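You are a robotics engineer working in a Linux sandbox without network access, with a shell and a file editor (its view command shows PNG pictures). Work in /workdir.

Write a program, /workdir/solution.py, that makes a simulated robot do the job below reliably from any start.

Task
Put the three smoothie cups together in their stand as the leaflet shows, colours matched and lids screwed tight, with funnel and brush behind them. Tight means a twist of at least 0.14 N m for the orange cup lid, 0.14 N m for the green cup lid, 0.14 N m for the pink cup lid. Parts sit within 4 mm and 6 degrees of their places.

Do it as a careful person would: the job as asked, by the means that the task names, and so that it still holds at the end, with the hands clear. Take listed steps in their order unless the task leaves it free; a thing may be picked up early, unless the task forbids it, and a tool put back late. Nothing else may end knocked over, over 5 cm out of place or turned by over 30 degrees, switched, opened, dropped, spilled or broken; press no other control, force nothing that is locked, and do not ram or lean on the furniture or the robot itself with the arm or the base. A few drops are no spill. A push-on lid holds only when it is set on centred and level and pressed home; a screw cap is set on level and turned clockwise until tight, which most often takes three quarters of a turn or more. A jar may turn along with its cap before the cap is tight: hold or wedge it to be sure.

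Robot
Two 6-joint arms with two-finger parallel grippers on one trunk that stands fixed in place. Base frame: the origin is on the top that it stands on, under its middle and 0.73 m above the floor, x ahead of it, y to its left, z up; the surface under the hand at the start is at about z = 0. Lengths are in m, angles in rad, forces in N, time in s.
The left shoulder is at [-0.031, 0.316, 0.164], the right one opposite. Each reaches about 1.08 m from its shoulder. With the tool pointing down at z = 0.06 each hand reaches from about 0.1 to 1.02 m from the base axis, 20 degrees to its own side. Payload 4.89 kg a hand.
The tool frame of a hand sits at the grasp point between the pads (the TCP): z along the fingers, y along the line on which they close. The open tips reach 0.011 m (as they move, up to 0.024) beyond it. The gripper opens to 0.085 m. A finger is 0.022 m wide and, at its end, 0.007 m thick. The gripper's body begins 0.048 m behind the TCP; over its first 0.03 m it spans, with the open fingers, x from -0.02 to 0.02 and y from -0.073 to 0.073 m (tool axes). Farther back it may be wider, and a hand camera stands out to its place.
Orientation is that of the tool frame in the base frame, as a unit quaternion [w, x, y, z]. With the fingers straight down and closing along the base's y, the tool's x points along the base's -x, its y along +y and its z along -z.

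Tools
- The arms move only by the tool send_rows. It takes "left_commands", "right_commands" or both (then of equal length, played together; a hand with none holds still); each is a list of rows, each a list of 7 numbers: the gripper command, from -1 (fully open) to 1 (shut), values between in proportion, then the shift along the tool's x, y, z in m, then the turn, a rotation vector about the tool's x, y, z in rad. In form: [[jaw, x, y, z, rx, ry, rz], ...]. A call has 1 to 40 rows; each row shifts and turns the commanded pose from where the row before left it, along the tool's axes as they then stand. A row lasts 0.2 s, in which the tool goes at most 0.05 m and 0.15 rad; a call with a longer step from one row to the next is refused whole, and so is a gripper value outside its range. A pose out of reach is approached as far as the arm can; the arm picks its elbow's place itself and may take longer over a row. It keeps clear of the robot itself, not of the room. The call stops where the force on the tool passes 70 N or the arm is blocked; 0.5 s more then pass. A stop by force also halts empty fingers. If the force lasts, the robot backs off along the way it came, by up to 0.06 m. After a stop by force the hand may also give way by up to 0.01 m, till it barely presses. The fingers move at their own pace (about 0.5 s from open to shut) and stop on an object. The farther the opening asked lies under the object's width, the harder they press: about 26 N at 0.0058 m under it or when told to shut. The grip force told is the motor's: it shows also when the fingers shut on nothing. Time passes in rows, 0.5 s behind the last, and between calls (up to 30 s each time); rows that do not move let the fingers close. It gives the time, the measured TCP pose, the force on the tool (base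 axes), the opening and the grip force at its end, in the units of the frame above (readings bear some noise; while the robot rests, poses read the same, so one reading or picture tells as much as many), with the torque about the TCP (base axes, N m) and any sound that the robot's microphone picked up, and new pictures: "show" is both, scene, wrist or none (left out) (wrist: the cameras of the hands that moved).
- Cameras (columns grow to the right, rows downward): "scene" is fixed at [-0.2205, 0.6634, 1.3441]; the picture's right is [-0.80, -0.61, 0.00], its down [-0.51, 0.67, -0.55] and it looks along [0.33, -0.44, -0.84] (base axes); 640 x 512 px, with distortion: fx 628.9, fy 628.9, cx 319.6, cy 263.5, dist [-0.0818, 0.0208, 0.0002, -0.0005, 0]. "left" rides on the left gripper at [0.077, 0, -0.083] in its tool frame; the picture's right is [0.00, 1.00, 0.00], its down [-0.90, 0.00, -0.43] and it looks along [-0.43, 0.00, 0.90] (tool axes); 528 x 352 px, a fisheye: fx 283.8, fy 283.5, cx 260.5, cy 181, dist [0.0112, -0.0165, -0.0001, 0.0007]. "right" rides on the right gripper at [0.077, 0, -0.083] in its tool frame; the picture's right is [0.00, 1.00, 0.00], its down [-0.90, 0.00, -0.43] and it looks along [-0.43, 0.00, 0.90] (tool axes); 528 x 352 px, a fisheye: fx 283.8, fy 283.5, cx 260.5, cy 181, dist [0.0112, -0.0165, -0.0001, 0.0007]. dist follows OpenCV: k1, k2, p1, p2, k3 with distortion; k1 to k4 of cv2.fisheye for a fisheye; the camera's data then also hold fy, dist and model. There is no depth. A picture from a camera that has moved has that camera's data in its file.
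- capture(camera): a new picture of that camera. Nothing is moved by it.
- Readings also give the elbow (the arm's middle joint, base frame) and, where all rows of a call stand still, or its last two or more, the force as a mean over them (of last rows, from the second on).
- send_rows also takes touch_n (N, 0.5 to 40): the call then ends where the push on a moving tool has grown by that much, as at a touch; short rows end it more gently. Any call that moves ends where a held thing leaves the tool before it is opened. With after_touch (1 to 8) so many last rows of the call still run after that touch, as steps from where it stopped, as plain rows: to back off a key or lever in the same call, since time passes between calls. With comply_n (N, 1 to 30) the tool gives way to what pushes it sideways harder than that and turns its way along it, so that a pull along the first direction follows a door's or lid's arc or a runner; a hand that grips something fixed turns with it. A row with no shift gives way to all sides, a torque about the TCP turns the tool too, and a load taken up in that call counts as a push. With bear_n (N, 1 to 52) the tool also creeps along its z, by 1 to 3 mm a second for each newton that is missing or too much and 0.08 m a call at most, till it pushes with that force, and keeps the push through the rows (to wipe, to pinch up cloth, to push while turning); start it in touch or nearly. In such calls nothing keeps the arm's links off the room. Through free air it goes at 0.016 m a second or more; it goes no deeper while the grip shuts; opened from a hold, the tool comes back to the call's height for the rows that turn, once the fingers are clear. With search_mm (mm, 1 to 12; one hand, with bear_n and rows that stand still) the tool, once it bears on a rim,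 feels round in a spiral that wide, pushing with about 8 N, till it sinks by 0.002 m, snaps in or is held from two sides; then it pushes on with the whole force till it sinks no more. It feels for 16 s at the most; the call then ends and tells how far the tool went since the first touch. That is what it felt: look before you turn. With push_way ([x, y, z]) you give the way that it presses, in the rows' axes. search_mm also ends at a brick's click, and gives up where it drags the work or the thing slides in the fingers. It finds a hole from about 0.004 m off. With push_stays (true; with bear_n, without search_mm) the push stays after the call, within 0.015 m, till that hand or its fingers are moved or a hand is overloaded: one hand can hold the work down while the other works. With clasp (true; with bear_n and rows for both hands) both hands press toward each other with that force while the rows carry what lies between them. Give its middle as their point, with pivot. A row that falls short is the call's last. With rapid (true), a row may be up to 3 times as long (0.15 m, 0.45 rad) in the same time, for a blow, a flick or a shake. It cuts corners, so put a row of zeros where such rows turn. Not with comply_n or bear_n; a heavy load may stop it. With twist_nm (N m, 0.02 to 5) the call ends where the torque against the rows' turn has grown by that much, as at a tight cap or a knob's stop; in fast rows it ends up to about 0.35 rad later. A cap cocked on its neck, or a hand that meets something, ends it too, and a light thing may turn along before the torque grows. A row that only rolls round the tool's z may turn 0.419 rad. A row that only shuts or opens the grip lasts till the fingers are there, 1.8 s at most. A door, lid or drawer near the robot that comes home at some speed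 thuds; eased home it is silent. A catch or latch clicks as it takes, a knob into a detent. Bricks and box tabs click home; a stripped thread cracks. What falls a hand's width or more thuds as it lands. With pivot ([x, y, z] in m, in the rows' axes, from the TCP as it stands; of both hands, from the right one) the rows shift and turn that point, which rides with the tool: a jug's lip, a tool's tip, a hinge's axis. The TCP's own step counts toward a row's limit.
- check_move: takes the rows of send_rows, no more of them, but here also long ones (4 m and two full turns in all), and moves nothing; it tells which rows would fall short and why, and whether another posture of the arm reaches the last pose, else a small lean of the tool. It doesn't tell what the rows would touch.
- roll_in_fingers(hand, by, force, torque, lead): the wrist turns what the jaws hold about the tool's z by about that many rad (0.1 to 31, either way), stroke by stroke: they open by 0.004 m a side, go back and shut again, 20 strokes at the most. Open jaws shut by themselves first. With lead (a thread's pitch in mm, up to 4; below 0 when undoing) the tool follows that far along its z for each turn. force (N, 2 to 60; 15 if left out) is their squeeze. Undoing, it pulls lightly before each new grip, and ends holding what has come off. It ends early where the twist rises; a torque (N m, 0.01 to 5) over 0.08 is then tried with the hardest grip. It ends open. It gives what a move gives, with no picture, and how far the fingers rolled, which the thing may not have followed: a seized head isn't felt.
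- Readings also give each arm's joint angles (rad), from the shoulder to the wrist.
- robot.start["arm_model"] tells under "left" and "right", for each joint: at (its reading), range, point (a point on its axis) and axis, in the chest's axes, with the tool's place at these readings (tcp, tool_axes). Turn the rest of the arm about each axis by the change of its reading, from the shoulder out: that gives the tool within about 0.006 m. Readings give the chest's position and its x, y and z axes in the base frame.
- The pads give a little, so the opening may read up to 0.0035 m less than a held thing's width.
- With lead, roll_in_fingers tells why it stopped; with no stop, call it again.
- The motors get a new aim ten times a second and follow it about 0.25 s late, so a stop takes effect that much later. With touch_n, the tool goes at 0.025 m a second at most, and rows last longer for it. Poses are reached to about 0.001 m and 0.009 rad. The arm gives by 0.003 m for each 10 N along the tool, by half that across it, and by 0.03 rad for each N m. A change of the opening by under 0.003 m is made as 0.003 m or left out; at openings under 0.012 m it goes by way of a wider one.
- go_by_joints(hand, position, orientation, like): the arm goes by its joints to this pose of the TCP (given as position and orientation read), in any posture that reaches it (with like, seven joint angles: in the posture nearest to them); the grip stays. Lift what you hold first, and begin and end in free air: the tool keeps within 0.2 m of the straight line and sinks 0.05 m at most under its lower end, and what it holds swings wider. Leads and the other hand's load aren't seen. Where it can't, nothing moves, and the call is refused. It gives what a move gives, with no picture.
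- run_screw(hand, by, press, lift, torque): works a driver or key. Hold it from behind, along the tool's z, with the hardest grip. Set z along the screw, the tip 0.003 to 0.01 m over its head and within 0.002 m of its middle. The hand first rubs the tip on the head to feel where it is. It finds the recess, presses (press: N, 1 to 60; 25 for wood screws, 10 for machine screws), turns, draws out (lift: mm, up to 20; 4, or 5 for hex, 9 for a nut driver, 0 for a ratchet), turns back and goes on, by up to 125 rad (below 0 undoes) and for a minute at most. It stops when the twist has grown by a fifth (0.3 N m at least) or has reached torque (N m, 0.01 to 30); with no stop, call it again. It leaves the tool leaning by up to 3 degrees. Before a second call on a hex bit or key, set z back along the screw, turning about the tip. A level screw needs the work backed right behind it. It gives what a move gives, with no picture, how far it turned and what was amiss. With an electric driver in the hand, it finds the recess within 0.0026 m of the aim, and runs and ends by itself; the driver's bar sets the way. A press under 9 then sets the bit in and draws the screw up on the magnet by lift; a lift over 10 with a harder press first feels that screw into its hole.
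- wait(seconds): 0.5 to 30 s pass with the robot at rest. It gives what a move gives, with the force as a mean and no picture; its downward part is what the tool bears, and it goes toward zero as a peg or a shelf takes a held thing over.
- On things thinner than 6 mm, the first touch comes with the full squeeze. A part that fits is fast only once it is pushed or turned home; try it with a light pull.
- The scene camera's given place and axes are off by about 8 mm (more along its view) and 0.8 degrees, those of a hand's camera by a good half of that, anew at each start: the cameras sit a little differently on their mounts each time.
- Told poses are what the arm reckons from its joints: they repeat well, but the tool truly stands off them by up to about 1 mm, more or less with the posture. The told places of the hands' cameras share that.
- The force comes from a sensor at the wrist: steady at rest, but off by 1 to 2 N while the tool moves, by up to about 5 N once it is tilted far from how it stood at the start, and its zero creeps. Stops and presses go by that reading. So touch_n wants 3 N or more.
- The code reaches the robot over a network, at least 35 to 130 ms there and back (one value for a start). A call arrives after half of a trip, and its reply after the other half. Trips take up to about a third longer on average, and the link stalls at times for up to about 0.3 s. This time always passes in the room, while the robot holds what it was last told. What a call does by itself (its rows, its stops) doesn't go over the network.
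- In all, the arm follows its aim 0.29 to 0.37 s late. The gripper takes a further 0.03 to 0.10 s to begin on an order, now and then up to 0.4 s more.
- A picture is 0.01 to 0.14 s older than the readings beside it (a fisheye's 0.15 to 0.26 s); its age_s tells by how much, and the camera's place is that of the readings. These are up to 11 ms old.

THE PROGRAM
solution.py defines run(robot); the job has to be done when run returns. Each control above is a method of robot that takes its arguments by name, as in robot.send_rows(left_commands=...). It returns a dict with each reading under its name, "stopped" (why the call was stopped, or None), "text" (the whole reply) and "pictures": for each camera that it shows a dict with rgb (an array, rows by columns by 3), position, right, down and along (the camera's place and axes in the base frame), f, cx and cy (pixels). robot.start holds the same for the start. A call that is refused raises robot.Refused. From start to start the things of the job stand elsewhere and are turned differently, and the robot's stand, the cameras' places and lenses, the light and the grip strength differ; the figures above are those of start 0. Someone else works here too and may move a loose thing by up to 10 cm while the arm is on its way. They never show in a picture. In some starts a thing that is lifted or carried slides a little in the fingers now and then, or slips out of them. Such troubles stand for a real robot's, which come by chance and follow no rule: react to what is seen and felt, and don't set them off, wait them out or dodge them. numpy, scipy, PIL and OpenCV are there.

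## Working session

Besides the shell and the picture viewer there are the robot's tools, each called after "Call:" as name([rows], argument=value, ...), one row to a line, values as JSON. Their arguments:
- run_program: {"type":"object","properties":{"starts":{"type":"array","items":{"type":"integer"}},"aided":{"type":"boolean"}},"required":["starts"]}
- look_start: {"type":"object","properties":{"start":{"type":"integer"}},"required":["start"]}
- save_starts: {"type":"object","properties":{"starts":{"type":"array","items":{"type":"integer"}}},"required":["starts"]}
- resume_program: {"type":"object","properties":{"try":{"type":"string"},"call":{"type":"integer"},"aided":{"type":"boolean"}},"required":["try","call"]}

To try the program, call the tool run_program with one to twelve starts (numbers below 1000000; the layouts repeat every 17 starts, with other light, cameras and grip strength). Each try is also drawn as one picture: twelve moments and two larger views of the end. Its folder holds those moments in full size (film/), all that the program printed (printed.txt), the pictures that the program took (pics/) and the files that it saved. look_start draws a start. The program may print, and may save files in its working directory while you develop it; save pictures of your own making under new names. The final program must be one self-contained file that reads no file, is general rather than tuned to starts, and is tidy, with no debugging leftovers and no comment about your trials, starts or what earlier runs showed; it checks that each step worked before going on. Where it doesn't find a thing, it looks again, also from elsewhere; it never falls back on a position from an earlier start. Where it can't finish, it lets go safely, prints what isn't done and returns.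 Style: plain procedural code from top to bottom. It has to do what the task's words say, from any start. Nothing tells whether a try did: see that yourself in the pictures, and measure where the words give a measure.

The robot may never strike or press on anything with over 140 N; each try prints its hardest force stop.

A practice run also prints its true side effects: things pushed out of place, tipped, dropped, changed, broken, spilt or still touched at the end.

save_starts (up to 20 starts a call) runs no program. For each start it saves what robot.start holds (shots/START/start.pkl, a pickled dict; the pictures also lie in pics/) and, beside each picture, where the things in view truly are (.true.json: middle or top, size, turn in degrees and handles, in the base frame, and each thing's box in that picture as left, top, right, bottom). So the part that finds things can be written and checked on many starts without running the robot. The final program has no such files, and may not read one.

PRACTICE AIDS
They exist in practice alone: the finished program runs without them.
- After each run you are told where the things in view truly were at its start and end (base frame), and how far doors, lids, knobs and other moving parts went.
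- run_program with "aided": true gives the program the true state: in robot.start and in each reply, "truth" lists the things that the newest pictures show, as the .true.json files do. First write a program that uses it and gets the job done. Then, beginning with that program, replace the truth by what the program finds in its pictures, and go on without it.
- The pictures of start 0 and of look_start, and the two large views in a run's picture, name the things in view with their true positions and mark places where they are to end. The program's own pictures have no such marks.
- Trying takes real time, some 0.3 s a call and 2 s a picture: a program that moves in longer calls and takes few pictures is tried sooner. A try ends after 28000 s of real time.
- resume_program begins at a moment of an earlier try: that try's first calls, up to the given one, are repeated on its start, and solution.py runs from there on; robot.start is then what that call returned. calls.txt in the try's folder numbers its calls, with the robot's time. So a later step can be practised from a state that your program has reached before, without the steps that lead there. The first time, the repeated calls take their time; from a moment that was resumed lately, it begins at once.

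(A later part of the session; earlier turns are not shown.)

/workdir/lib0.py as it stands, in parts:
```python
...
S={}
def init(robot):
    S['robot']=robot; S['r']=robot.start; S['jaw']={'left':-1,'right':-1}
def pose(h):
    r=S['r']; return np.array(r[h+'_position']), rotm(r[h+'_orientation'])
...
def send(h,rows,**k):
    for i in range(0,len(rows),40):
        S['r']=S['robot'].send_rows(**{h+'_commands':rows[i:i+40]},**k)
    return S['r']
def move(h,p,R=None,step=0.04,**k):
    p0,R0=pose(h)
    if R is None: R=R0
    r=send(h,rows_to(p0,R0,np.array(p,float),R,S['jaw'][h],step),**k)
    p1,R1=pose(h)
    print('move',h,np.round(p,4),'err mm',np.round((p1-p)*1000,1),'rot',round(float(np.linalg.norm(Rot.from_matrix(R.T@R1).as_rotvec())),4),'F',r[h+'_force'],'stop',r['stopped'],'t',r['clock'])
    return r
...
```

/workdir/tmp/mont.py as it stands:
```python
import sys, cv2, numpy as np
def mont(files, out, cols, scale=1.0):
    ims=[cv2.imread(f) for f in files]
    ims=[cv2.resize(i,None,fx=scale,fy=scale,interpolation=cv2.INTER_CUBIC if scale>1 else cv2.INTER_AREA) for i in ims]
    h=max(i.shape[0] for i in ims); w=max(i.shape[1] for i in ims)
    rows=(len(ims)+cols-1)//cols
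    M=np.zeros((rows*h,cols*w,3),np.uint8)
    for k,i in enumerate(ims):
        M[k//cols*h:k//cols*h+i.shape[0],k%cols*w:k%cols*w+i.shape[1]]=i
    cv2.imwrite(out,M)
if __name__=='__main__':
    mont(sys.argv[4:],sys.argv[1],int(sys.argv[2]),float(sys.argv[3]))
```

```bash
cd /workdir; grep -n " 86.8 \| 107.8 \| 106.2 " runs/004_start0/calls.txt; cat > e4.py <<'E'
def st(tag,h):
    r=S['r']; print(tag,'t',r['clock'],'z',r[h+'_position'][2],'q7',r[h+'_joint angles'][6],'F',r[h+'_force'],'T',r[h+'_ft_torque'],'gap',r[h+'_finger_gap'],'gf',r[h+'_grip_force'],'stop',r['stopped'])
    extra=[l for l in r['text'].split('\n') if not l.startswith(('left','right','chest','clock'))]
    if extra: print('   ',extra)
def jaw(h,gap):
    j=1.0 if gap is None else 1-2*gap/0.085
    S['jaw'][h]=j; send(h,[[j,0,0,0,0,0,0]]); st('jaw',h)
def truth():
    c=S['robot'].capture(camera='scene')
    print('    ',[(t['name'][-8:],t['centre'],t['yaw']) for t in c['truth'] if t['name'] in ('green cup lid','green smoothie cup','smoothie cup stand')])
def run(robot):
    init(robot); h='right'
    jaw(h,0.06); send(h,[[S['jaw'][h],0,0,0,0,0,-0.4]]*8); jaw(h,None); truth()
    for f in (10,10,10,10,20,20,20,35,35,35,50,50,50):
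        send(h,[[1,0,0,0,0,0,0]]*3+[[1,0,0,0,0,0,0.04]]*5+[[1,0,0,0,0,0,0]]*3,bear_n=f); st('turn %d'%f,h); truth()
    jaw(h,0.06); truth()
E
cat lib0.py e4.py > solution.py
```

```text
80:80 86.8 s send_rows
95:95 106.2 s send_rows
96:96 106.2 s capture
97:97 107.8 s send_rows
```

Call:
resume_program(try="runs/004_start0", call=95, aided=true)

```text
start 0: the program ran to its end; ended at 153 s after 32 calls; force stops 0; side effects: none; picture: runs/005_start0/film.png
truly, at the start (base frame, m): smoothie cup stand middle [0.284, 0.099, 0.026], turned -87.0 degrees; orange smoothie cup middle [0.411, 0.416, 0.063], turned -90.0 degrees; mixing grid middle [0.31, 0.526, 0.021], turned -90.0 degrees; orange smoothie straw middle [0.225, -0.131, 0.091], turned -96.0 degrees; green smoothie cup middle [0.411, 0.316, 0.063], turned -90.0 degrees; mixing grid middle [0.146, 0.299, 0.016], turned 156.0 degrees; green smoothie straw middle [0.211, -0.27, 0.091], turned -96.0 degrees; pink smoothie cup middle [0.41, 0.516, 0.063], turned -90.0 degrees; mixing grid middle [0.324, 0.411, 0.021], turned 60.0 degrees; pink smoothie straw middle [0.218, -0.201, 0.091], turned -96.0 degrees; filling funnel middle [0.256, 0.315, 0.032], turned -90.0 degrees; straw brush middle [0.204, -0.34, 0.082], turned -96.0 degrees; orange cup lid middle [0.308, -0.351, 0.024], turned -96.0 degrees; green cup lid middle [0.33, -0.142, 0.024], turned -96.0 degrees; pink cup lid middle [0.369, -0.251, 0.024], turned -96.0 degrees; smoothie cup leaflet middle [0.599, 0.078, 0.133], turned -88.0 degrees
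truly, at the end (base frame, m): smoothie cup stand middle [0.284, 0.099, 0.026], turned -87.0 degrees; orange smoothie cup middle [0.411, 0.416, 0.063], turned -90.0 degrees; mixing grid middle [0.31, 0.526, 0.021], turned -90.0 degrees; orange smoothie straw middle [0.225, -0.131, 0.091], turned -96.0 degrees; green smoothie cup middle [0.268, 0.099, 0.073], turned -101.0 degrees; mixing grid middle [0.146, 0.299, 0.016], turned 156.0 degrees; green smoothie straw middle [0.211, -0.27, 0.091], turned -96.0 degrees; pink smoothie cup middle [0.41, 0.516, 0.063], turned -90.0 degrees; mixing grid middle [0.268, 0.099, 0.123], turned 52.0 degrees; pink smoothie straw middle [0.218, -0.201, 0.091], turned -96.0 degrees; filling funnel middle [0.256, 0.315, 0.032], turned -90.0 degrees; straw brush middle [0.204, -0.34, 0.082], turned -96.0 degrees; orange cup lid middle [0.308, -0.351, 0.024], turned -96.0 degrees; green cup lid middle [0.268, 0.099, 0.138], turned -39.0 degrees; pink cup lid middle [0.369, -0.251, 0.024], turned -96.0 degrees; smoothie cup parts tray middle [0.336, 0.416, 0.005], turned -90.0 degrees
[0.267, 0.099, 0.072], -99.0), (' cup lid', [0.267, 0.099, 0.14], 65.0)]
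turn 20 t 126.9 z 0.1576 q7 -0.161 F [-1.0, -2.1, 20.9] T [-0.13, -0.08, 0.01] gap 0.0433 gf 25.3 stop None
     [('up stand', [0.284, 0.099, 0.026], -87.0), ('thie cup', [0.268, 0.099, 0.072], -99.0), (' cup lid', [0.268, 0.099, 0.139], 53.0)]
turn 20 t 129.9 z 0.1574 q7 0.038 F [-0.6, -1.4, 18.6] T [-0.2, 0.1, 0.01] gap 0.0433 gf 25.6 stop None
     [('up stand', [0.284, 0.099, 0.026], -87.0), ('thie cup', [0.268, 0.099, 0.072], -100.0), (' cup lid', [0.268, 0.099, 0.139], 41.0)]
turn 20 t 132.9 z 0.1573 q7 0.241 F [-0.9, -1.9, 20.8] T [-0.16, 0.07, 0.01] gap 0.0433 gf 26.3 stop None
     [('up stand', [0.284, 0.099, 0.026], -87.0), ('thie cup', [0.268, 0.099, 0.072], -100.0), (' cup lid', [0.268, 0.099, 0.139], 30.0)]
turn 35 t 136.0 z 0.1571 q7 0.445 F [-1.2, -3.4, 34.4] T [-0.28, 0.21, 0.01] gap 0.0433 gf 25.7 stop None
     [('up stand', [0.284, 0.099, 0.026], -87.0), ('thie cup', [0.268, 0.099, 0.072], -100.0), (' cup lid', [0.268, 0.099, 0.139], 18.0)]
turn 35 t 139.0 z 0.1567 q7 0.644 F [-1.0, -3.1, 36.6] T [-0.34, 0.25, 0.0] gap 0.0433 gf 25.8 stop None
     [('up stand', [0.284, 0.099, 0.026], -87.0), ('thie cup', [0.268, 0.099, 0.072], -100.0), (' cup lid', [0.268, 0.099, 0.139], 7.0)]
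turn 35 t 142.0 z 0.1566 q7 0.84 F [-1.5, -3.0, 34.6] T [-0.31, 0.16, 0.02] gap 0.0433 gf 24.9 stop None
     [('up stand', [0.284, 0.099, 0.026], -87.0), ('thie cup', [0.268, 0.099, 0.072], -101.0), (' cup lid', [0.268, 0.099, 0.139], -5.0)]
turn 50 t 145.0 z 0.1564 q7 1.044 F [-2.6, -5.3, 50.3] T [-0.49, 0.35, 0.02] gap 0.0433 gf 25.5 stop None
     [('up stand', [0.284, 0.099, 0.026], -87.0), ('thie cup', [0.268, 0.099, 0.072], -101.0), (' cup lid', [0.268, 0.1, 0.138], -16.0)]
turn 50 t 148.0 z 0.1562 q7 1.243 F [-2.7, -4.8, 50.6] T [-0.53, 0.32, 0.01] gap 0.0433 gf 26.4 stop None
     [('up stand', [0.284, 0.099, 0.026], -87.0), ('thie cup', [0.268, 0.099, 0.072], -101.0), (' cup lid', [0.268, 0.1, 0.138], -27.0)]
turn 50 t 151.0 z 0.1562 q7 1.443 F [-2.5, -4.7, 50.4] T [-0.55, 0.32, 0.02] gap 0.0433 gf 26.0 stop None
     [('up stand', [0.284, 0.099, 0.026], -87.0), ('thie cup', [0.268, 0.099, 0.072], -101.0), (' cup lid', [0.268, 0.1, 0.138], -39.0)]
jaw t 153.1 z 0.1565 q7 1.443 F [0.2, 0.0, -0.4] T [-0.01, 0.01, 0.01] gap 0.0603 gf 0.0 stop None
     [('up stand', [0.284, 0.099, 0.026], -87.0), ('thie cup', [0.268, 0.099, 0.073], -101.0), (' cup lid', [0.268, 0.099, 0.138], -39.0)]
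```

```bash
cd /workdir; ls runs; cat runs/005*/printed.txt | cut -c1-330; python3 tmp/mont.py tmp/a.png 4 0.9 $(ls runs/004_start0/pics/*_{left,right}.png | grep -v 000_ | sort)
```

```text
002_start0
003_start0
003_start8
004_start0
005_start0
jaw t 107.7 z 0.1621 q7 2.044 F [0.6, -0.5, 0.1] T [0.06, 0.07, 0.0] gap 0.0601 gf 0.0 stop None
jaw t 111.8 z 0.159 q7 -1.157 F [0.8, 0.2, 0.2] T [-0.01, 0.07, 0.0] gap 0.0433 gf 25.7 stop None
     [('up stand', [0.284, 0.099, 0.026], -87.0), ('thie cup', [0.268, 0.098, 0.073], -98.0), (' cup lid', [0.267, 0.098, 0.14], 111.0)]
turn 10 t 114.9 z 0.1586 q7 -0.958 F [1.0, -1.0, 9.1] T [0.01, 0.09, 0.03] gap 0.0433 gf 25.9 stop None
     [('up stand', [0.284, 0.099, 0.026], -87.0), ('thie cup', [0.268, 0.098, 0.072], -98.0), (' cup lid', [0.267, 0.098, 0.14], 99.0)]
turn 10 t 117.9 z 0.1584 q7 -0.756 F [0.3, -1.2, 8.9] T [-0.01, 0.07, 0.02] gap 0.0433 gf 25.9 stop None
     [('up stand', [0.284, 0.099, 0.026], -87.0), ('thie cup', [0.268, 0.098, 0.072], -99.0), (' cup lid', [0.267, 0.099, 0.14], 88.0)]
turn 10 t 120.9 z 0.1583 q7 -0.557 F [0.0, -1.1, 11.0] T [0.04, -0.17, 0.01] gap 0.0433 gf 24.7 stop None
     [('up stand', [0.284, 0.099, 0.026], -87.0), ('thie cup', [0.268, 0.099, 0.072], -99.0), (' cup lid', [0.268, 0.099, 0.14], 76.0)]
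turn 10 t 123.9 z 0.1582 q7 -0.358 F [0.7, -0.1, 9.0] T [0.04, -0.04, 0.01] gap 0.0433 gf 26.1 stop None
     [('up stand', [0.284, 0.099, 0.026], -87.0), ('thie cup', [0.267, 0.099, 0.072], -99.0), (' cup lid', [0.267, 0.099, 0.14], 65.0)]
turn 20 t 126.9 z 0.1576 q7 -0.161 F [-1.0, -2.1, 20.9] T [-0.13, -0.08, 0.01] gap 0.0433 gf 25.3 stop None
     [('up stand', [0.284, 0.099, 0.026], -87.0), ('thie cup', [0.268, 0.099, 0.072], -99.0), (' cup lid', [0.268, 0.099, 0.139], 53.0)]
turn 20 t 129.9 z 0.1574 q7 0.038 F [-0.6, -1.4, 18.6] T [-0.2, 0.1, 0.01] gap 0.0433 gf 25.6 stop None
     [('up stand', [0.284, 0.099, 0.026], -87.0), ('thie cup', [0.268, 0.099, 0.072], -100.0), (' cup lid', [0.268, 0.099, 0.139], 41.0)]
turn 20 t 132.9 z 0.1573 q7 0.241 F [-0.9, -1.9, 20.8] T [-0.16, 0.07, 0.01] gap 0.0433 gf 26.3 stop None
     [('up stand', [0.284, 0.099, 0.026], -87.0), ('thie cup', [0.268, 0.099, 0.072], -100.0), (' cup lid', [0.268, 0.099, 0.139], 30.0)]
turn 35 t 136.0 z 0.1571 q7 0.445 F [-1.2, -3.4, 34.4] T [-0.28, 0.21, 0.01] gap 0.0433 gf 25.7 stop None
     [('up stand', [0.284, 0.099, 0.026], -87.0), ('thie cup', [0.268, 0.099, 0.072], -100.0), (' cup lid', [0.268, 0.099, 0.139], 18.0)]
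turn 35 t 139.0 z 0.1567 q7 0.644 F [-1.0, -3.1, 36.6] T [-0.34, 0.25, 0.0] gap 0.0433 gf 25.8 stop None
     [('up stand', [0.284, 0.099, 0.026], -87.0), ('thie cup', [0.268, 0.099, 0.072], -100.0), (' cup lid', [0.268, 0.099, 0.139], 7.0)]
turn 35 t 142.0 z 0.1566 q7 0.84 F [-1.5, -3.0, 34.6] T [-0.31, 0.16, 0.02] gap 0.0433 gf 24.9 stop None
     [('up stand', [0.284, 0.099, 0.026], -87.0), ('thie cup', [0.268, 0.099, 0.072], -101.0), (' cup lid', [0.268, 0.099, 0.139], -5.0)]
turn 50 t 145.0 z 0.1564 q7 1.044 F [-2.6, -5.3, 50.3] T [-0.49, 0.35, 0.02] gap 0.0433 gf 25.5 stop None
     [('up stand', [0.284, 0.099, 0.026], -87.0), ('thie cup', [0.268, 0.099, 0.072], -101.0), (' cup lid', [0.268, 0.1, 0.138], -16.0)]
turn 50 t 148.0 z 0.1562 q7 1.243 F [-2.7, -4.8, 50.6] T [-0.53, 0.32, 0.01] gap 0.0433 gf 26.4 stop None
     [('up stand', [0.284, 0.099, 0.026], -87.0), ('thie cup', [0.268, 0.099, 0.072], -101.0), (' cup lid', [0.268, 0.1, 0.138], -27.0)]
turn 50 t 151.0 z 0.1562 q7 1.443 F [-2.5, -4.7, 50.4] T [-0.55, 0.32, 0.02] gap 0.0433 gf 26.0 stop None
     [('up stand', [0.284, 0.099, 0.026], -87.0), ('thie cup', [0.268, 0.099, 0.072], -101.0), (' cup lid', [0.268, 0.1, 0.138], -39.0)]
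jaw t 153.1 z 0.1565 q7 1.443 F [0.2, 0.0, -0.4] T [-0.01, 0.01, 0.01] gap 0.0603 gf 0.0 stop None
     [('up stand', [0.284, 0.099, 0.026], -87.0), ('thie cup', [0.268, 0.099, 0.073], -101.0), (' cup lid', [0.268, 0.099, 0.138], -39.0)]
```

View /workdir/tmp/a.png

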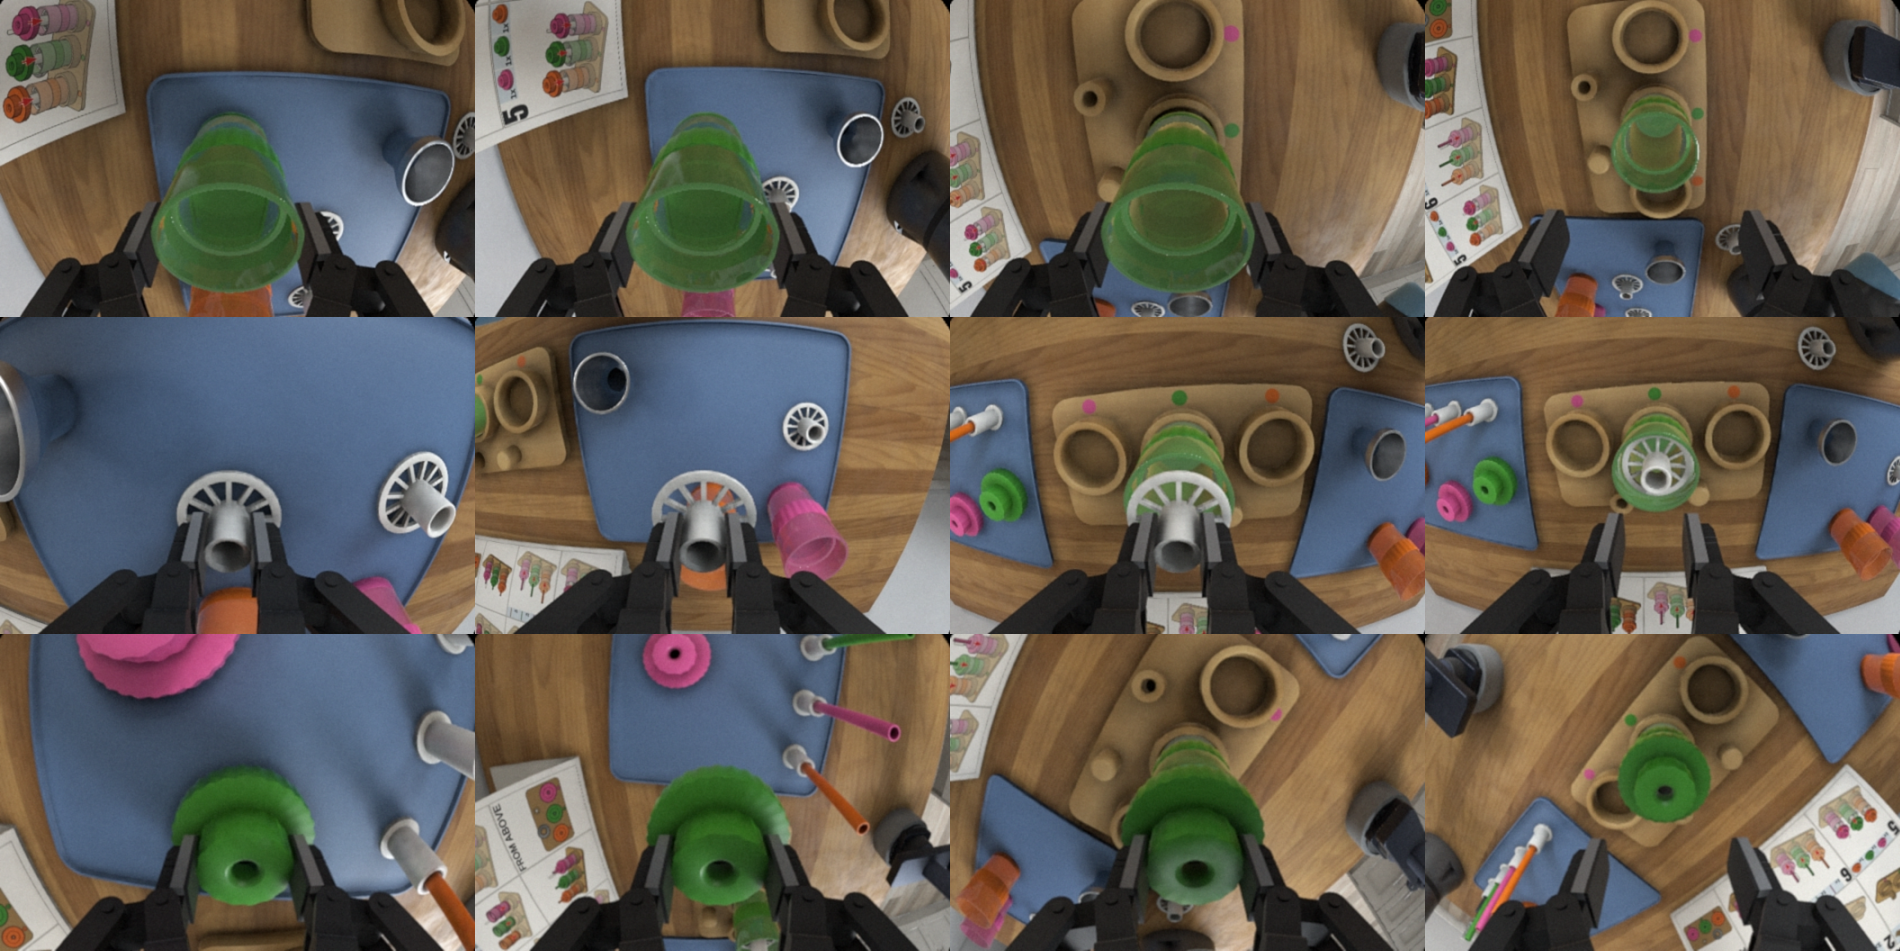

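```bash
cd /workdir; tail -4 runs/005_start0/calls.txt; python3 - <<'E'
s=open('e4.py').read()
s=s[:s.index('def run')]+'''
def run(robot):
    init(robot); h='right'; S['jaw'][h]=1-2*0.06/0.085
    send(h,[[S['jaw'][h],0,0,0,0,0,-0.4]]*9); jaw(h,None); truth()
    for f in (15,)*8+(30,)*6+(45,)*6:
        send(h,[[1,0,0,0,0,0,0]]*3+[[1,0,0,0,0,0,0.04]]*5+[[1,0,0,0,0,0,0]]*3,bear_n=f); st('turn %d'%f,h); truth()
    jaw(h,0.06); truth()
'''
open('e4.py','w').write(s)
E
cat lib0.py e4.py > solution.py
```

```text
124 151.0 s send_rows
125 151.1 s capture
126 153.1 s send_rows
127 153.1 s capture
```

Call:
resume_program(try="runs/005_start0", call=126, aided=true)

```text
start 0: the program ran to its end; ended at 220 s after 45 calls; force stops 0; side effects: none; picture: runs/006_start0/film.png
truly, at the start (base frame, m): smoothie cup stand middle [0.284, 0.099, 0.026], turned -87.0 degrees; orange smoothie cup middle [0.411, 0.416, 0.063], turned -90.0 degrees; mixing grid middle [0.31, 0.526, 0.021], turned -90.0 degrees; orange smoothie straw middle [0.225, -0.131, 0.091], turned -96.0 degrees; green smoothie cup middle [0.411, 0.316, 0.063], turned -90.0 degrees; mixing grid middle [0.146, 0.299, 0.016], turned 156.0 degrees; green smoothie straw middle [0.211, -0.27, 0.091], turned -96.0 degrees; pink smoothie cup middle [0.41, 0.516, 0.063], turned -90.0 degrees; mixing grid middle [0.324, 0.411, 0.021], turned 60.0 degrees; pink smoothie straw middle [0.218, -0.201, 0.091], turned -96.0 degrees; filling funnel middle [0.256, 0.315, 0.032], turned -90.0 degrees; straw brush middle [0.204, -0.34, 0.082], turned -96.0 degrees; orange cup lid middle [0.308, -0.351, 0.024], turned -96.0 degrees; green cup lid middle [0.33, -0.142, 0.024], turned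 -96.0 degrees; pink cup lid middle [0.369, -0.251, 0.024], turned -96.0 degrees; smoothie cup leaflet middle [0.599, 0.078, 0.133], turned -88.0 degrees
truly, at the end (base frame, m): smoothie cup stand middle [0.284, 0.099, 0.026], turned -87.0 degrees; orange smoothie cup middle [0.411, 0.416, 0.063], turned -90.0 degrees; mixing grid middle [0.31, 0.526, 0.021], turned -90.0 degrees; orange smoothie straw middle [0.225, -0.131, 0.091], turned -96.0 degrees; green smoothie cup middle [0.268, 0.099, 0.073], turned -106.0 degrees; mixing grid middle [0.146, 0.299, 0.016], turned 156.0 degrees; green smoothie straw middle [0.211, -0.27, 0.091], turned -96.0 degrees; pink smoothie cup middle [0.41, 0.516, 0.063], turned -90.0 degrees; mixing grid middle [0.268, 0.099, 0.123], turned 46.0 degrees; pink smoothie straw middle [0.218, -0.201, 0.091], turned -96.0 degrees; filling funnel middle [0.256, 0.315, 0.032], turned -90.0 degrees; straw brush middle [0.204, -0.34, 0.082], turned -96.0 degrees; orange cup lid middle [0.308, -0.351, 0.024], turned -96.0 degrees; green cup lid middle [0.268, 0.099, 0.138], turned -66.0 degrees; pink cup lid middle [0.369, -0.251, 0.024], turned -96.0 degrees; smoothie cup parts tray middle [0.336, 0.416, 0.005], turned -90.0 degrees
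268, 0.099, 0.072], -103.0), (' cup lid', [0.268, 0.099, 0.139], 37.0)]
turn 30 t 193.4 z 0.1575 q7 0.237 F [-1.2, -1.3, 29.8] T [-0.19, 0.21, 0.01] gap 0.0424 gf 25.3 stop None
     [('up stand', [0.284, 0.099, 0.026], -87.0), ('thie cup', [0.268, 0.099, 0.072], -104.0), (' cup lid', [0.268, 0.099, 0.139], 26.0)]
turn 30 t 196.4 z 0.1573 q7 0.438 F [-1.0, -2.0, 30.4] T [-0.29, 0.09, 0.01] gap 0.0424 gf 26.2 stop None
     [('up stand', [0.284, 0.099, 0.026], -87.0), ('thie cup', [0.268, 0.099, 0.072], -104.0), (' cup lid', [0.268, 0.099, 0.139], 14.0)]
turn 30 t 199.4 z 0.1572 q7 0.639 F [0.2, -1.9, 30.0] T [-0.29, 0.24, 0.01] gap 0.0424 gf 25.8 stop None
     [('up stand', [0.284, 0.099, 0.026], -87.0), ('thie cup', [0.268, 0.099, 0.072], -104.0), (' cup lid', [0.268, 0.099, 0.139], 3.0)]
turn 45 t 202.4 z 0.1569 q7 0.836 F [-2.2, -2.8, 43.8] T [-0.44, 0.33, 0.01] gap 0.0424 gf 26.0 stop None
     [('up stand', [0.284, 0.099, 0.026], -87.0), ('thie cup', [0.268, 0.099, 0.072], -104.0), (' cup lid', [0.268, 0.099, 0.139], -8.0)]
turn 45 t 205.4 z 0.1568 q7 1.04 F [-2.5, -4.2, 46.1] T [-0.5, 0.22, 0.0] gap 0.0424 gf 25.6 stop None
     [('up stand', [0.284, 0.099, 0.026], -87.0), ('thie cup', [0.268, 0.099, 0.072], -105.0), (' cup lid', [0.268, 0.1, 0.138], -20.0)]
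turn 45 t 208.4 z 0.1567 q7 1.237 F [-1.2, -3.7, 44.0] T [-0.63, 0.26, 0.0] gap 0.0424 gf 25.5 stop None
     [('up stand', [0.284, 0.099, 0.026], -87.0), ('thie cup', [0.268, 0.099, 0.072], -105.0), (' cup lid', [0.268, 0.099, 0.138], -31.0)]
turn 45 t 211.4 z 0.1565 q7 1.438 F [-2.0, -4.0, 46.0] T [-0.61, 0.21, 0.02] gap 0.0424 gf 25.6 stop None
     [('up stand', [0.284, 0.099, 0.026], -87.0), ('thie cup', [0.268, 0.099, 0.072], -105.0), (' cup lid', [0.268, 0.099, 0.138], -43.0)]
turn 45 t 214.5 z 0.1564 q7 1.637 F [-2.1, -2.1, 44.4] T [-0.46, 0.39, 0.01] gap 0.0424 gf 25.5 stop None
     [('up stand', [0.284, 0.099, 0.026], -87.0), ('thie cup', [0.268, 0.099, 0.072], -105.0), (' cup lid', [0.268, 0.099, 0.138], -54.0)]
turn 45 t 217.5 z 0.1563 q7 1.838 F [-1.3, -4.0, 43.9] T [-0.45, 0.32, -0.01] gap 0.0424 gf 25.9 stop None
     [('up stand', [0.284, 0.099, 0.026], -87.0), ('thie cup', [0.268, 0.1, 0.072], -106.0), (' cup lid', [0.268, 0.1, 0.138], -66.0)]
jaw t 219.5 z 0.1566 q7 1.838 F [0.1, -0.2, -0.2] T [0.03, -0.01, 0.0] gap 0.0601 gf 0.1 stop None
     [('up stand', [0.284, 0.099, 0.026], -87.0), ('thie cup', [0.268, 0.099, 0.073], -106.0), (' cup lid', [0.268, 0.099, 0.138], -66.0)]
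```

```bash
cd /workdir; cat runs/006*/printed.txt | cut -c1-330
```

```text
jaw t 157.2 z 0.1551 q7 -2.154 F [-3.2, -5.5, 48.5] T [-0.49, 0.2, -0.04] gap 0.0603 gf 26.0 stop None
     [('up stand', [0.284, 0.099, 0.026], -87.0), ('thie cup', [0.268, 0.099, 0.072], -101.0), (' cup lid', [0.268, 0.1, 0.14], 163.0)]
turn 15 t 160.2 z 0.1586 q7 -1.96 F [0.4, -1.1, 16.7] T [-0.09, 0.12, 0.01] gap 0.0424 gf 26.2 stop None
     [('up stand', [0.284, 0.099, 0.026], -87.0), ('thie cup', [0.268, 0.099, 0.072], -101.0), (' cup lid', [0.268, 0.099, 0.14], 152.0)]
turn 15 t 163.2 z 0.1584 q7 -1.759 F [0.5, -0.3, 14.2] T [-0.17, 0.08, 0.02] gap 0.0424 gf 25.2 stop None
     [('up stand', [0.284, 0.099, 0.026], -87.0), ('thie cup', [0.268, 0.099, 0.072], -101.0), (' cup lid', [0.268, 0.099, 0.14], 140.0)]
turn 15 t 166.3 z 0.1583 q7 -1.557 F [0.2, -0.5, 16.5] T [-0.23, 0.08, 0.0] gap 0.0424 gf 25.6 stop None
     [('up stand', [0.284, 0.099, 0.026], -87.0), ('thie cup', [0.268, 0.099, 0.072], -101.0), (' cup lid', [0.268, 0.099, 0.14], 129.0)]
turn 15 t 169.3 z 0.1582 q7 -1.36 F [0.1, 0.1, 14.8] T [-0.2, 0.07, 0.01] gap 0.0424 gf 25.5 stop None
     [('up stand', [0.284, 0.099, 0.026], -87.0), ('thie cup', [0.268, 0.099, 0.072], -102.0), (' cup lid', [0.268, 0.099, 0.14], 117.0)]
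turn 15 t 172.3 z 0.1581 q7 -1.161 F [0.7, 0.2, 14.1] T [-0.16, 0.14, 0.02] gap 0.0424 gf 25.9 stop None
     [('up stand', [0.284, 0.099, 0.026], -87.0), ('thie cup', [0.268, 0.099, 0.072], -102.0), (' cup lid', [0.268, 0.099, 0.14], 106.0)]
turn 15 t 175.3 z 0.158 q7 -0.963 F [-0.3, 0.5, 14.5] T [-0.07, 0.14, 0.0] gap 0.0424 gf 25.4 stop None
     [('up stand', [0.284, 0.099, 0.026], -87.0), ('thie cup', [0.268, 0.099, 0.072], -102.0), (' cup lid', [0.268, 0.099, 0.14], 95.0)]
turn 15 t 178.3 z 0.1579 q7 -0.764 F [0.6, -0.3, 14.5] T [-0.19, 0.08, 0.01] gap 0.0424 gf 25.5 stop None
     [('up stand', [0.284, 0.099, 0.026], -87.0), ('thie cup', [0.268, 0.099, 0.072], -102.0), (' cup lid', [0.268, 0.099, 0.14], 83.0)]
turn 15 t 181.3 z 0.1578 q7 -0.559 F [0.5, -0.9, 14.5] T [-0.07, 0.11, 0.02] gap 0.0424 gf 26.3 stop None
     [('up stand', [0.284, 0.099, 0.026], -87.0), ('thie cup', [0.268, 0.099, 0.072], -103.0), (' cup lid', [0.268, 0.099, 0.14], 71.0)]
turn 30 t 184.3 z 0.1576 q7 -0.365 F [-0.5, -0.6, 27.7] T [-0.23, 0.21, 0.01] gap 0.0424 gf 25.9 stop None
     [('up stand', [0.284, 0.099, 0.026], -87.0), ('thie cup', [0.268, 0.099, 0.072], -103.0), (' cup lid', [0.268, 0.099, 0.139], 60.0)]
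turn 30 t 187.4 z 0.1577 q7 -0.164 F [-1.3, -2.6, 30.6] T [-0.33, 0.24, 0.01] gap 0.0424 gf 25.2 stop None
     [('up stand', [0.284, 0.099, 0.026], -87.0), ('thie cup', [0.268, 0.099, 0.072], -103.0), (' cup lid', [0.268, 0.099, 0.139], 49.0)]
turn 30 t 190.4 z 0.1576 q7 0.035 F [-1.3, -0.6, 29.9] T [-0.27, 0.17, 0.01] gap 0.0424 gf 25.7 stop None
     [('up stand', [0.284, 0.099, 0.026], -87.0), ('thie cup', [0.268, 0.099, 0.072], -103.0), (' cup lid', [0.268, 0.099, 0.139], 37.0)]
turn 30 t 193.4 z 0.1575 q7 0.237 F [-1.2, -1.3, 29.8] T [-0.19, 0.21, 0.01] gap 0.0424 gf 25.3 stop None
     [('up stand', [0.284, 0.099, 0.026], -87.0), ('thie cup', [0.268, 0.099, 0.072], -104.0), (' cup lid', [0.268, 0.099, 0.139], 26.0)]
turn 30 t 196.4 z 0.1573 q7 0.438 F [-1.0, -2.0, 30.4] T [-0.29, 0.09, 0.01] gap 0.0424 gf 26.2 stop None
     [('up stand', [0.284, 0.099, 0.026], -87.0), ('thie cup', [0.268, 0.099, 0.072], -104.0), (' cup lid', [0.268, 0.099, 0.139], 14.0)]
turn 30 t 199.4 z 0.1572 q7 0.639 F [0.2, -1.9, 30.0] T [-0.29, 0.24, 0.01] gap 0.0424 gf 25.8 stop None
     [('up stand', [0.284, 0.099, 0.026], -87.0), ('thie cup', [0.268, 0.099, 0.072], -104.0), (' cup lid', [0.268, 0.099, 0.139], 3.0)]
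turn 45 t 202.4 z 0.1569 q7 0.836 F [-2.2, -2.8, 43.8] T [-0.44, 0.33, 0.01] gap 0.0424 gf 26.0 stop None
     [('up stand', [0.284, 0.099, 0.026], -87.0), ('thie cup', [0.268, 0.099, 0.072], -104.0), (' cup lid', [0.268, 0.099, 0.139], -8.0)]
turn 45 t 205.4 z 0.1568 q7 1.04 F [-2.5, -4.2, 46.1] T [-0.5, 0.22, 0.0] gap 0.0424 gf 25.6 stop None
     [('up stand', [0.284, 0.099, 0.026], -87.0), ('thie cup', [0.268, 0.099, 0.072], -105.0), (' cup lid', [0.268, 0.1, 0.138], -20.0)]
turn 45 t 208.4 z 0.1567 q7 1.237 F [-1.2, -3.7, 44.0] T [-0.63, 0.26, 0.0] gap 0.0424 gf 25.5 stop None
     [('up stand', [0.284, 0.099, 0.026], -87.0), ('thie cup', [0.268, 0.099, 0.072], -105.0), (' cup lid', [0.268, 0.099, 0.138], -31.0)]
turn 45 t 211.4 z 0.1565 q7 1.438 F [-2.0, -4.0, 46.0] T [-0.61, 0.21, 0.02] gap 0.0424 gf 25.6 stop None
     [('up stand', [0.284, 0.099, 0.026], -87.0), ('thie cup', [0.268, 0.099, 0.072], -105.0), (' cup lid', [0.268, 0.099, 0.138], -43.0)]
turn 45 t 214.5 z 0.1564 q7 1.637 F [-2.1, -2.1, 44.4] T [-0.46, 0.39, 0.01] gap 0.0424 gf 25.5 stop None
     [('up stand', [0.284, 0.099, 0.026], -87.0), ('thie cup', [0.268, 0.099, 0.072], -105.0), (' cup lid', [0.268, 0.099, 0.138], -54.0)]
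turn 45 t 217.5 z 0.1563 q7 1.838 F [-1.3, -4.0, 43.9] T [-0.45, 0.32, -0.01] gap 0.0424 gf 25.9 stop None
     [('up stand', [0.284, 0.099, 0.026], -87.0), ('thie cup', [0.268, 0.1, 0.072], -106.0), (' cup lid', [0.268, 0.1, 0.138], -66.0)]
jaw t 219.5 z 0.1566 q7 1.838 F [0.1, -0.2, -0.2] T [0.03, -0.01, 0.0] gap 0.0601 gf 0.1 stop None
     [('up stand', [0.284, 0.099, 0.026], -87.0), ('thie cup', [0.268, 0.099, 0.073], -106.0), (' cup lid', [0.268, 0.099, 0.138], -66.0)]
```

```bash
cd /workdir; tail -3 runs/006_start0/calls.txt; python3 - <<'E'
s=open('e4.py').read()
s=s[:s.index('def run')]+'''
def run(robot):
    init(robot); h='right'; j=S['jaw'][h]=1-2*0.06/0.085
    send(h,[[j,0,0,0,0,0,0],[j,0,0,-0.005,0,0,0],[j,0,0,0,0,0,0]]+[[j,0,0,0,0,0,-0.4]]*9); jaw(h,None); truth()
    for f in (15,)*12+(25,)*3+(35,)*3+(45,)*2:
        send(h,[[1,0,0,0,0,0,0]]*3+[[1,0,0,0,0,0,0.04]]*5+[[1,0,0,0,0,0,0]]*3,bear_n=f,twist_nm=0.3); st('turn %d'%f,h); truth()
        if S['r']['stopped']: break
    jaw(h,0.06); truth()
'''
open('e4.py','w').write(s)
E
cat lib0.py e4.py > solution.py
```

```text
169 217.6 s capture
170 219.5 s send_rows
171 219.6 s capture
```

Call:
resume_program(try="runs/006_start0", call=170, aided=true)

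```text
start 0: the program ran to its end; ended at 287 s after 45 calls; force stops 0; side effects: none; picture: runs/007_start0/film.png
truly, at the start (base frame, m): smoothie cup stand middle [0.284, 0.099, 0.026], turned -87.0 degrees; orange smoothie cup middle [0.411, 0.416, 0.063], turned -90.0 degrees; mixing grid middle [0.31, 0.526, 0.021], turned -90.0 degrees; orange smoothie straw middle [0.225, -0.131, 0.091], turned -96.0 degrees; green smoothie cup middle [0.411, 0.316, 0.063], turned -90.0 degrees; mixing grid middle [0.146, 0.299, 0.016], turned 156.0 degrees; green smoothie straw middle [0.211, -0.27, 0.091], turned -96.0 degrees; pink smoothie cup middle [0.41, 0.516, 0.063], turned -90.0 degrees; mixing grid middle [0.324, 0.411, 0.021], turned 60.0 degrees; pink smoothie straw middle [0.218, -0.201, 0.091], turned -96.0 degrees; filling funnel middle [0.256, 0.315, 0.032], turned -90.0 degrees; straw brush middle [0.204, -0.34, 0.082], turned -96.0 degrees; orange cup lid middle [0.308, -0.351, 0.024], turned -96.0 degrees; green cup lid middle [0.33, -0.142, 0.024], turned -96.0 degrees; pink cup lid middle [0.369, -0.251, 0.024], turned -96.0 degrees; smoothie cup leaflet middle [0.599, 0.078, 0.133], turned -88.0 degrees
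truly, at the end (base frame, m): smoothie cup stand middle [0.284, 0.099, 0.026], turned -87.0 degrees; orange smoothie cup middle [0.411, 0.416, 0.063], turned -90.0 degrees; mixing grid middle [0.31, 0.526, 0.021], turned -90.0 degrees; orange smoothie straw middle [0.225, -0.131, 0.091], turned -96.0 degrees; green smoothie cup middle [0.269, 0.1, 0.073], turned -110.0 degrees; mixing grid middle [0.146, 0.299, 0.016], turned 156.0 degrees; green smoothie straw middle [0.211, -0.27, 0.091], turned -96.0 degrees; pink smoothie cup middle [0.41, 0.516, 0.063], turned -90.0 degrees; mixing grid middle [0.269, 0.099, 0.123], turned 43.0 degrees; pink smoothie straw middle [0.218, -0.201, 0.091], turned -96.0 degrees; filling funnel middle [0.256, 0.315, 0.032], turned -90.0 degrees; straw brush middle [0.204, -0.34, 0.082], turned -96.0 degrees; orange cup lid middle [0.308, -0.351, 0.024], turned -96.0 degrees; green cup lid middle [0.269, 0.1, 0.138], turned -89.0 degrees; pink cup lid middle [0.369, -0.251, 0.024], turned -96.0 degrees; smoothie cup parts tray middle [0.336, 0.416, 0.005], turned -90.0 degrees
ie cup', [0.268, 0.099, 0.072], -108.0), (' cup lid', [0.268, 0.099, 0.139], 14.0)]
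turn 15 t 260.6 z 0.1573 q7 0.635 F [0.2, -0.5, 14.1] T [-0.14, 0.1, 0.01] gap 0.0424 gf 25.3 stop None
     [('up stand', [0.284, 0.099, 0.026], -87.0), ('thie cup', [0.268, 0.099, 0.072], -108.0), (' cup lid', [0.268, 0.099, 0.139], 3.0)]
turn 25 t 263.6 z 0.1571 q7 0.833 F [-1.7, -1.0, 25.9] T [-0.22, 0.17, 0.01] gap 0.0424 gf 26.2 stop None
     [('up stand', [0.284, 0.099, 0.026], -87.0), ('thie cup', [0.268, 0.099, 0.072], -108.0), (' cup lid', [0.268, 0.099, 0.139], -9.0)]
turn 25 t 266.6 z 0.157 q7 1.038 F [0.6, -0.7, 25.2] T [-0.27, 0.16, 0.02] gap 0.0424 gf 25.7 stop None
     [('up stand', [0.284, 0.099, 0.026], -87.0), ('thie cup', [0.268, 0.099, 0.072], -109.0), (' cup lid', [0.268, 0.099, 0.139], -20.0)]
turn 25 t 269.6 z 0.1567 q7 1.239 F [0.3, -0.7, 25.5] T [-0.26, 0.14, 0.01] gap 0.0424 gf 25.6 stop None
     [('up stand', [0.284, 0.099, 0.026], -87.0), ('thie cup', [0.268, 0.099, 0.072], -109.0), (' cup lid', [0.268, 0.099, 0.138], -32.0)]
turn 35 t 272.6 z 0.1566 q7 1.436 F [-1.0, -0.4, 34.8] T [-0.36, 0.28, 0.01] gap 0.0424 gf 25.8 stop None
     [('up stand', [0.284, 0.099, 0.026], -87.0), ('thie cup', [0.269, 0.1, 0.072], -109.0), (' cup lid', [0.268, 0.099, 0.138], -43.0)]
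turn 35 t 275.7 z 0.1564 q7 1.635 F [-0.9, -0.5, 34.4] T [-0.35, 0.31, 0.03] gap 0.0424 gf 25.8 stop None
     [('up stand', [0.284, 0.099, 0.026], -87.0), ('thie cup', [0.269, 0.1, 0.072], -109.0), (' cup lid', [0.268, 0.099, 0.138], -55.0)]
turn 35 t 278.7 z 0.1563 q7 1.831 F [-1.0, -0.9, 34.5] T [-0.38, 0.24, 0.02] gap 0.0424 gf 24.8 stop None
     [('up stand', [0.284, 0.099, 0.026], -87.0), ('thie cup', [0.269, 0.1, 0.072], -110.0), (' cup lid', [0.268, 0.099, 0.138], -66.0)]
turn 45 t 281.7 z 0.1562 q7 2.037 F [-2.2, -2.5, 43.9] T [-0.39, 0.36, 0.04] gap 0.0424 gf 25.6 stop None
     [('up stand', [0.284, 0.099, 0.026], -87.0), ('thie cup', [0.269, 0.1, 0.072], -110.0), (' cup lid', [0.268, 0.1, 0.138], -78.0)]
turn 45 t 284.7 z 0.1561 q7 2.231 F [-2.4, -2.8, 44.0] T [-0.4, 0.35, 0.03] gap 0.0424 gf 25.3 stop None
     [('up stand', [0.284, 0.099, 0.026], -87.0), ('thie cup', [0.269, 0.1, 0.072], -110.0), (' cup lid', [0.269, 0.1, 0.138], -89.0)]
jaw t 286.7 z 0.1563 q7 2.232 F [0.6, -0.2, 0.0] T [0.02, 0.07, -0.01] gap 0.0601 gf 0.0 stop None
     [('up stand', [0.284, 0.099, 0.026], -87.0), ('thie cup', [0.269, 0.1, 0.073], -110.0), (' cup lid', [0.269, 0.1, 0.138], -89.0)]
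```

```bash
cd /workdir; cat runs/007*/printed.txt | cut -c1-330 | sed 's/(.up stand., .0.284, 0.099, 0.026., -87.0), //'
```

```text
jaw t 224.5 z 0.1585 q7 -1.759 F [-1.2, -1.9, 39.3] T [-0.3, 0.3, 0.0] gap 0.0424 gf 25.6 stop None
     [('thie cup', [0.268, 0.1, 0.072], -105.0), (' cup lid', [0.268, 0.099, 0.14], 140.0)]
turn 15 t 227.5 z 0.1586 q7 -1.562 F [0.6, -0.4, 14.3] T [-0.16, 0.08, 0.01] gap 0.0424 gf 25.2 stop None
     [('thie cup', [0.268, 0.099, 0.072], -106.0), (' cup lid', [0.268, 0.099, 0.14], 129.0)]
turn 15 t 230.6 z 0.1584 q7 -1.36 F [0.2, -0.2, 14.2] T [-0.08, 0.07, 0.01] gap 0.0424 gf 25.8 stop None
     [('thie cup', [0.268, 0.099, 0.072], -106.0), (' cup lid', [0.268, 0.099, 0.14], 117.0)]
turn 15 t 233.6 z 0.1583 q7 -1.161 F [0.2, 0.2, 14.3] T [-0.2, 0.06, 0.01] gap 0.0424 gf 26.4 stop None
     [('thie cup', [0.268, 0.099, 0.072], -106.0), (' cup lid', [0.268, 0.099, 0.14], 106.0)]
turn 15 t 236.6 z 0.1582 q7 -0.962 F [0.2, -0.9, 16.7] T [-0.16, 0.09, 0.01] gap 0.0424 gf 26.1 stop None
     [('thie cup', [0.268, 0.099, 0.072], -106.0), (' cup lid', [0.268, 0.099, 0.14], 94.0)]
turn 15 t 239.6 z 0.1581 q7 -0.763 F [-0.3, 0.9, 14.1] T [-0.12, 0.12, 0.01] gap 0.0424 gf 25.4 stop None
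     [('thie cup', [0.268, 0.099, 0.072], -107.0), (' cup lid', [0.268, 0.099, 0.14], 83.0)]
turn 15 t 242.6 z 0.158 q7 -0.562 F [-0.1, 0.8, 14.0] T [-0.11, 0.18, 0.02] gap 0.0424 gf 25.4 stop None
     [('thie cup', [0.268, 0.099, 0.072], -107.0), (' cup lid', [0.268, 0.099, 0.14], 71.0)]
turn 15 t 245.6 z 0.1579 q7 -0.36 F [0.7, -0.5, 14.1] T [-0.15, 0.11, 0.02] gap 0.0424 gf 25.6 stop None
     [('thie cup', [0.268, 0.099, 0.072], -107.0), (' cup lid', [0.268, 0.099, 0.14], 60.0)]
turn 15 t 248.6 z 0.1578 q7 -0.162 F [-0.2, 0.5, 14.2] T [-0.1, 0.15, 0.01] gap 0.0424 gf 26.4 stop None
     [('thie cup', [0.268, 0.099, 0.072], -107.0), (' cup lid', [0.268, 0.099, 0.139], 48.0)]
turn 15 t 251.6 z 0.1577 q7 0.038 F [0.4, -0.4, 14.2] T [-0.1, 0.13, 0.01] gap 0.0424 gf 26.4 stop None
     [('thie cup', [0.268, 0.099, 0.072], -108.0), (' cup lid', [0.268, 0.099, 0.139], 37.0)]
turn 15 t 254.6 z 0.1575 q7 0.236 F [0.3, -0.3, 14.6] T [-0.13, 0.14, 0.01] gap 0.0424 gf 26.2 stop None
     [('thie cup', [0.268, 0.099, 0.072], -108.0), (' cup lid', [0.268, 0.099, 0.139], 26.0)]
turn 15 t 257.6 z 0.1574 q7 0.436 F [-0.6, 0.6, 16.7] T [-0.19, 0.15, 0.01] gap 0.0424 gf 25.9 stop None
     [('thie cup', [0.268, 0.099, 0.072], -108.0), (' cup lid', [0.268, 0.099, 0.139], 14.0)]
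turn 15 t 260.6 z 0.1573 q7 0.635 F [0.2, -0.5, 14.1] T [-0.14, 0.1, 0.01] gap 0.0424 gf 25.3 stop None
     [('thie cup', [0.268, 0.099, 0.072], -108.0), (' cup lid', [0.268, 0.099, 0.139], 3.0)]
turn 25 t 263.6 z 0.1571 q7 0.833 F [-1.7, -1.0, 25.9] T [-0.22, 0.17, 0.01] gap 0.0424 gf 26.2 stop None
     [('thie cup', [0.268, 0.099, 0.072], -108.0), (' cup lid', [0.268, 0.099, 0.139], -9.0)]
turn 25 t 266.6 z 0.157 q7 1.038 F [0.6, -0.7, 25.2] T [-0.27, 0.16, 0.02] gap 0.0424 gf 25.7 stop None
     [('thie cup', [0.268, 0.099, 0.072], -109.0), (' cup lid', [0.268, 0.099, 0.139], -20.0)]
turn 25 t 269.6 z 0.1567 q7 1.239 F [0.3, -0.7, 25.5] T [-0.26, 0.14, 0.01] gap 0.0424 gf 25.6 stop None
     [('thie cup', [0.268, 0.099, 0.072], -109.0), (' cup lid', [0.268, 0.099, 0.138], -32.0)]
turn 35 t 272.6 z 0.1566 q7 1.436 F [-1.0, -0.4, 34.8] T [-0.36, 0.28, 0.01] gap 0.0424 gf 25.8 stop None
     [('thie cup', [0.269, 0.1, 0.072], -109.0), (' cup lid', [0.268, 0.099, 0.138], -43.0)]
turn 35 t 275.7 z 0.1564 q7 1.635 F [-0.9, -0.5, 34.4] T [-0.35, 0.31, 0.03] gap 0.0424 gf 25.8 stop None
     [('thie cup', [0.269, 0.1, 0.072], -109.0), (' cup lid', [0.268, 0.099, 0.138], -55.0)]
turn 35 t 278.7 z 0.1563 q7 1.831 F [-1.0, -0.9, 34.5] T [-0.38, 0.24, 0.02] gap 0.0424 gf 24.8 stop None
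     [('thie cup', [0.269, 0.1, 0.072], -110.0), (' cup lid', [0.268, 0.099, 0.138], -66.0)]
turn 45 t 281.7 z 0.1562 q7 2.037 F [-2.2, -2.5, 43.9] T [-0.39, 0.36, 0.04] gap 0.0424 gf 25.6 stop None
     [('thie cup', [0.269, 0.1, 0.072], -110.0), (' cup lid', [0.268, 0.1, 0.138], -78.0)]
turn 45 t 284.7 z 0.1561 q7 2.231 F [-2.4, -2.8, 44.0] T [-0.4, 0.35, 0.03] gap 0.0424 gf 25.3 stop None
     [('thie cup', [0.269, 0.1, 0.072], -110.0), (' cup lid', [0.269, 0.1, 0.138], -89.0)]
jaw t 286.7 z 0.1563 q7 2.232 F [0.6, -0.2, 0.0] T [0.02, 0.07, -0.01] gap 0.0601 gf 0.0 stop None
     [('thie cup', [0.269, 0.1, 0.073], -110.0), (' cup lid', [0.269, 0.1, 0.138], -89.0)]
```

```bash
cd /workdir; tail -4 runs/007_start0/calls.txt; python3 - <<'E'
s=open('e4.py').read()
s=s[:s.index('def run')]+'''
def run(robot):
    init(robot); h='right'; j=S['jaw'][h]=1-2*0.06/0.085
    st('start',h)
    send(h,[[j,0,0,0,0,0,0]]*2); st('zero',h)
    send(h,[[j,0,0,-0.005,0,0,0]]); st('up5',h)
    send(h,[[j,0,0,-0.015,0,0,0]]); st('up15',h)
    send(h,[[j,0,0,0,0,0,-0.4]]*9); st('back',h); truth()
    p,R=pose(h); move(h,[p[0],p[1],0.160],R)
    jaw(h,None); truth()
    for f in (15,)*10+(25,)*4+(35,)*3+(45,)*3:
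        send(h,[[1,0,0,0,0,0,0]]*3+[[1,0,0,0,0,0,0.04]]*5+[[1,0,0,0,0,0,0]]*3,bear_n=f,twist_nm=0.3); st('turn %d'%f,h); truth()
        if S['r']['stopped']: break
    send(h,[[1,0,0,0,0,0,0]]*2); st('zero',h)
    jaw(h,0.06); truth()
    send(h,[[j,0,0,-0.005,0,0,0]]); st('up5',h)
    send(h,[[j,0,0,-0.015,0,0,0]]); st('up15',h)
'''
open('e4.py','w').write(s)
E
cat lib0.py e4.py > solution.py
```

```text
212 284.7 s send_rows
213 284.7 s capture
214 286.7 s send_rows
215 286.8 s capture
```

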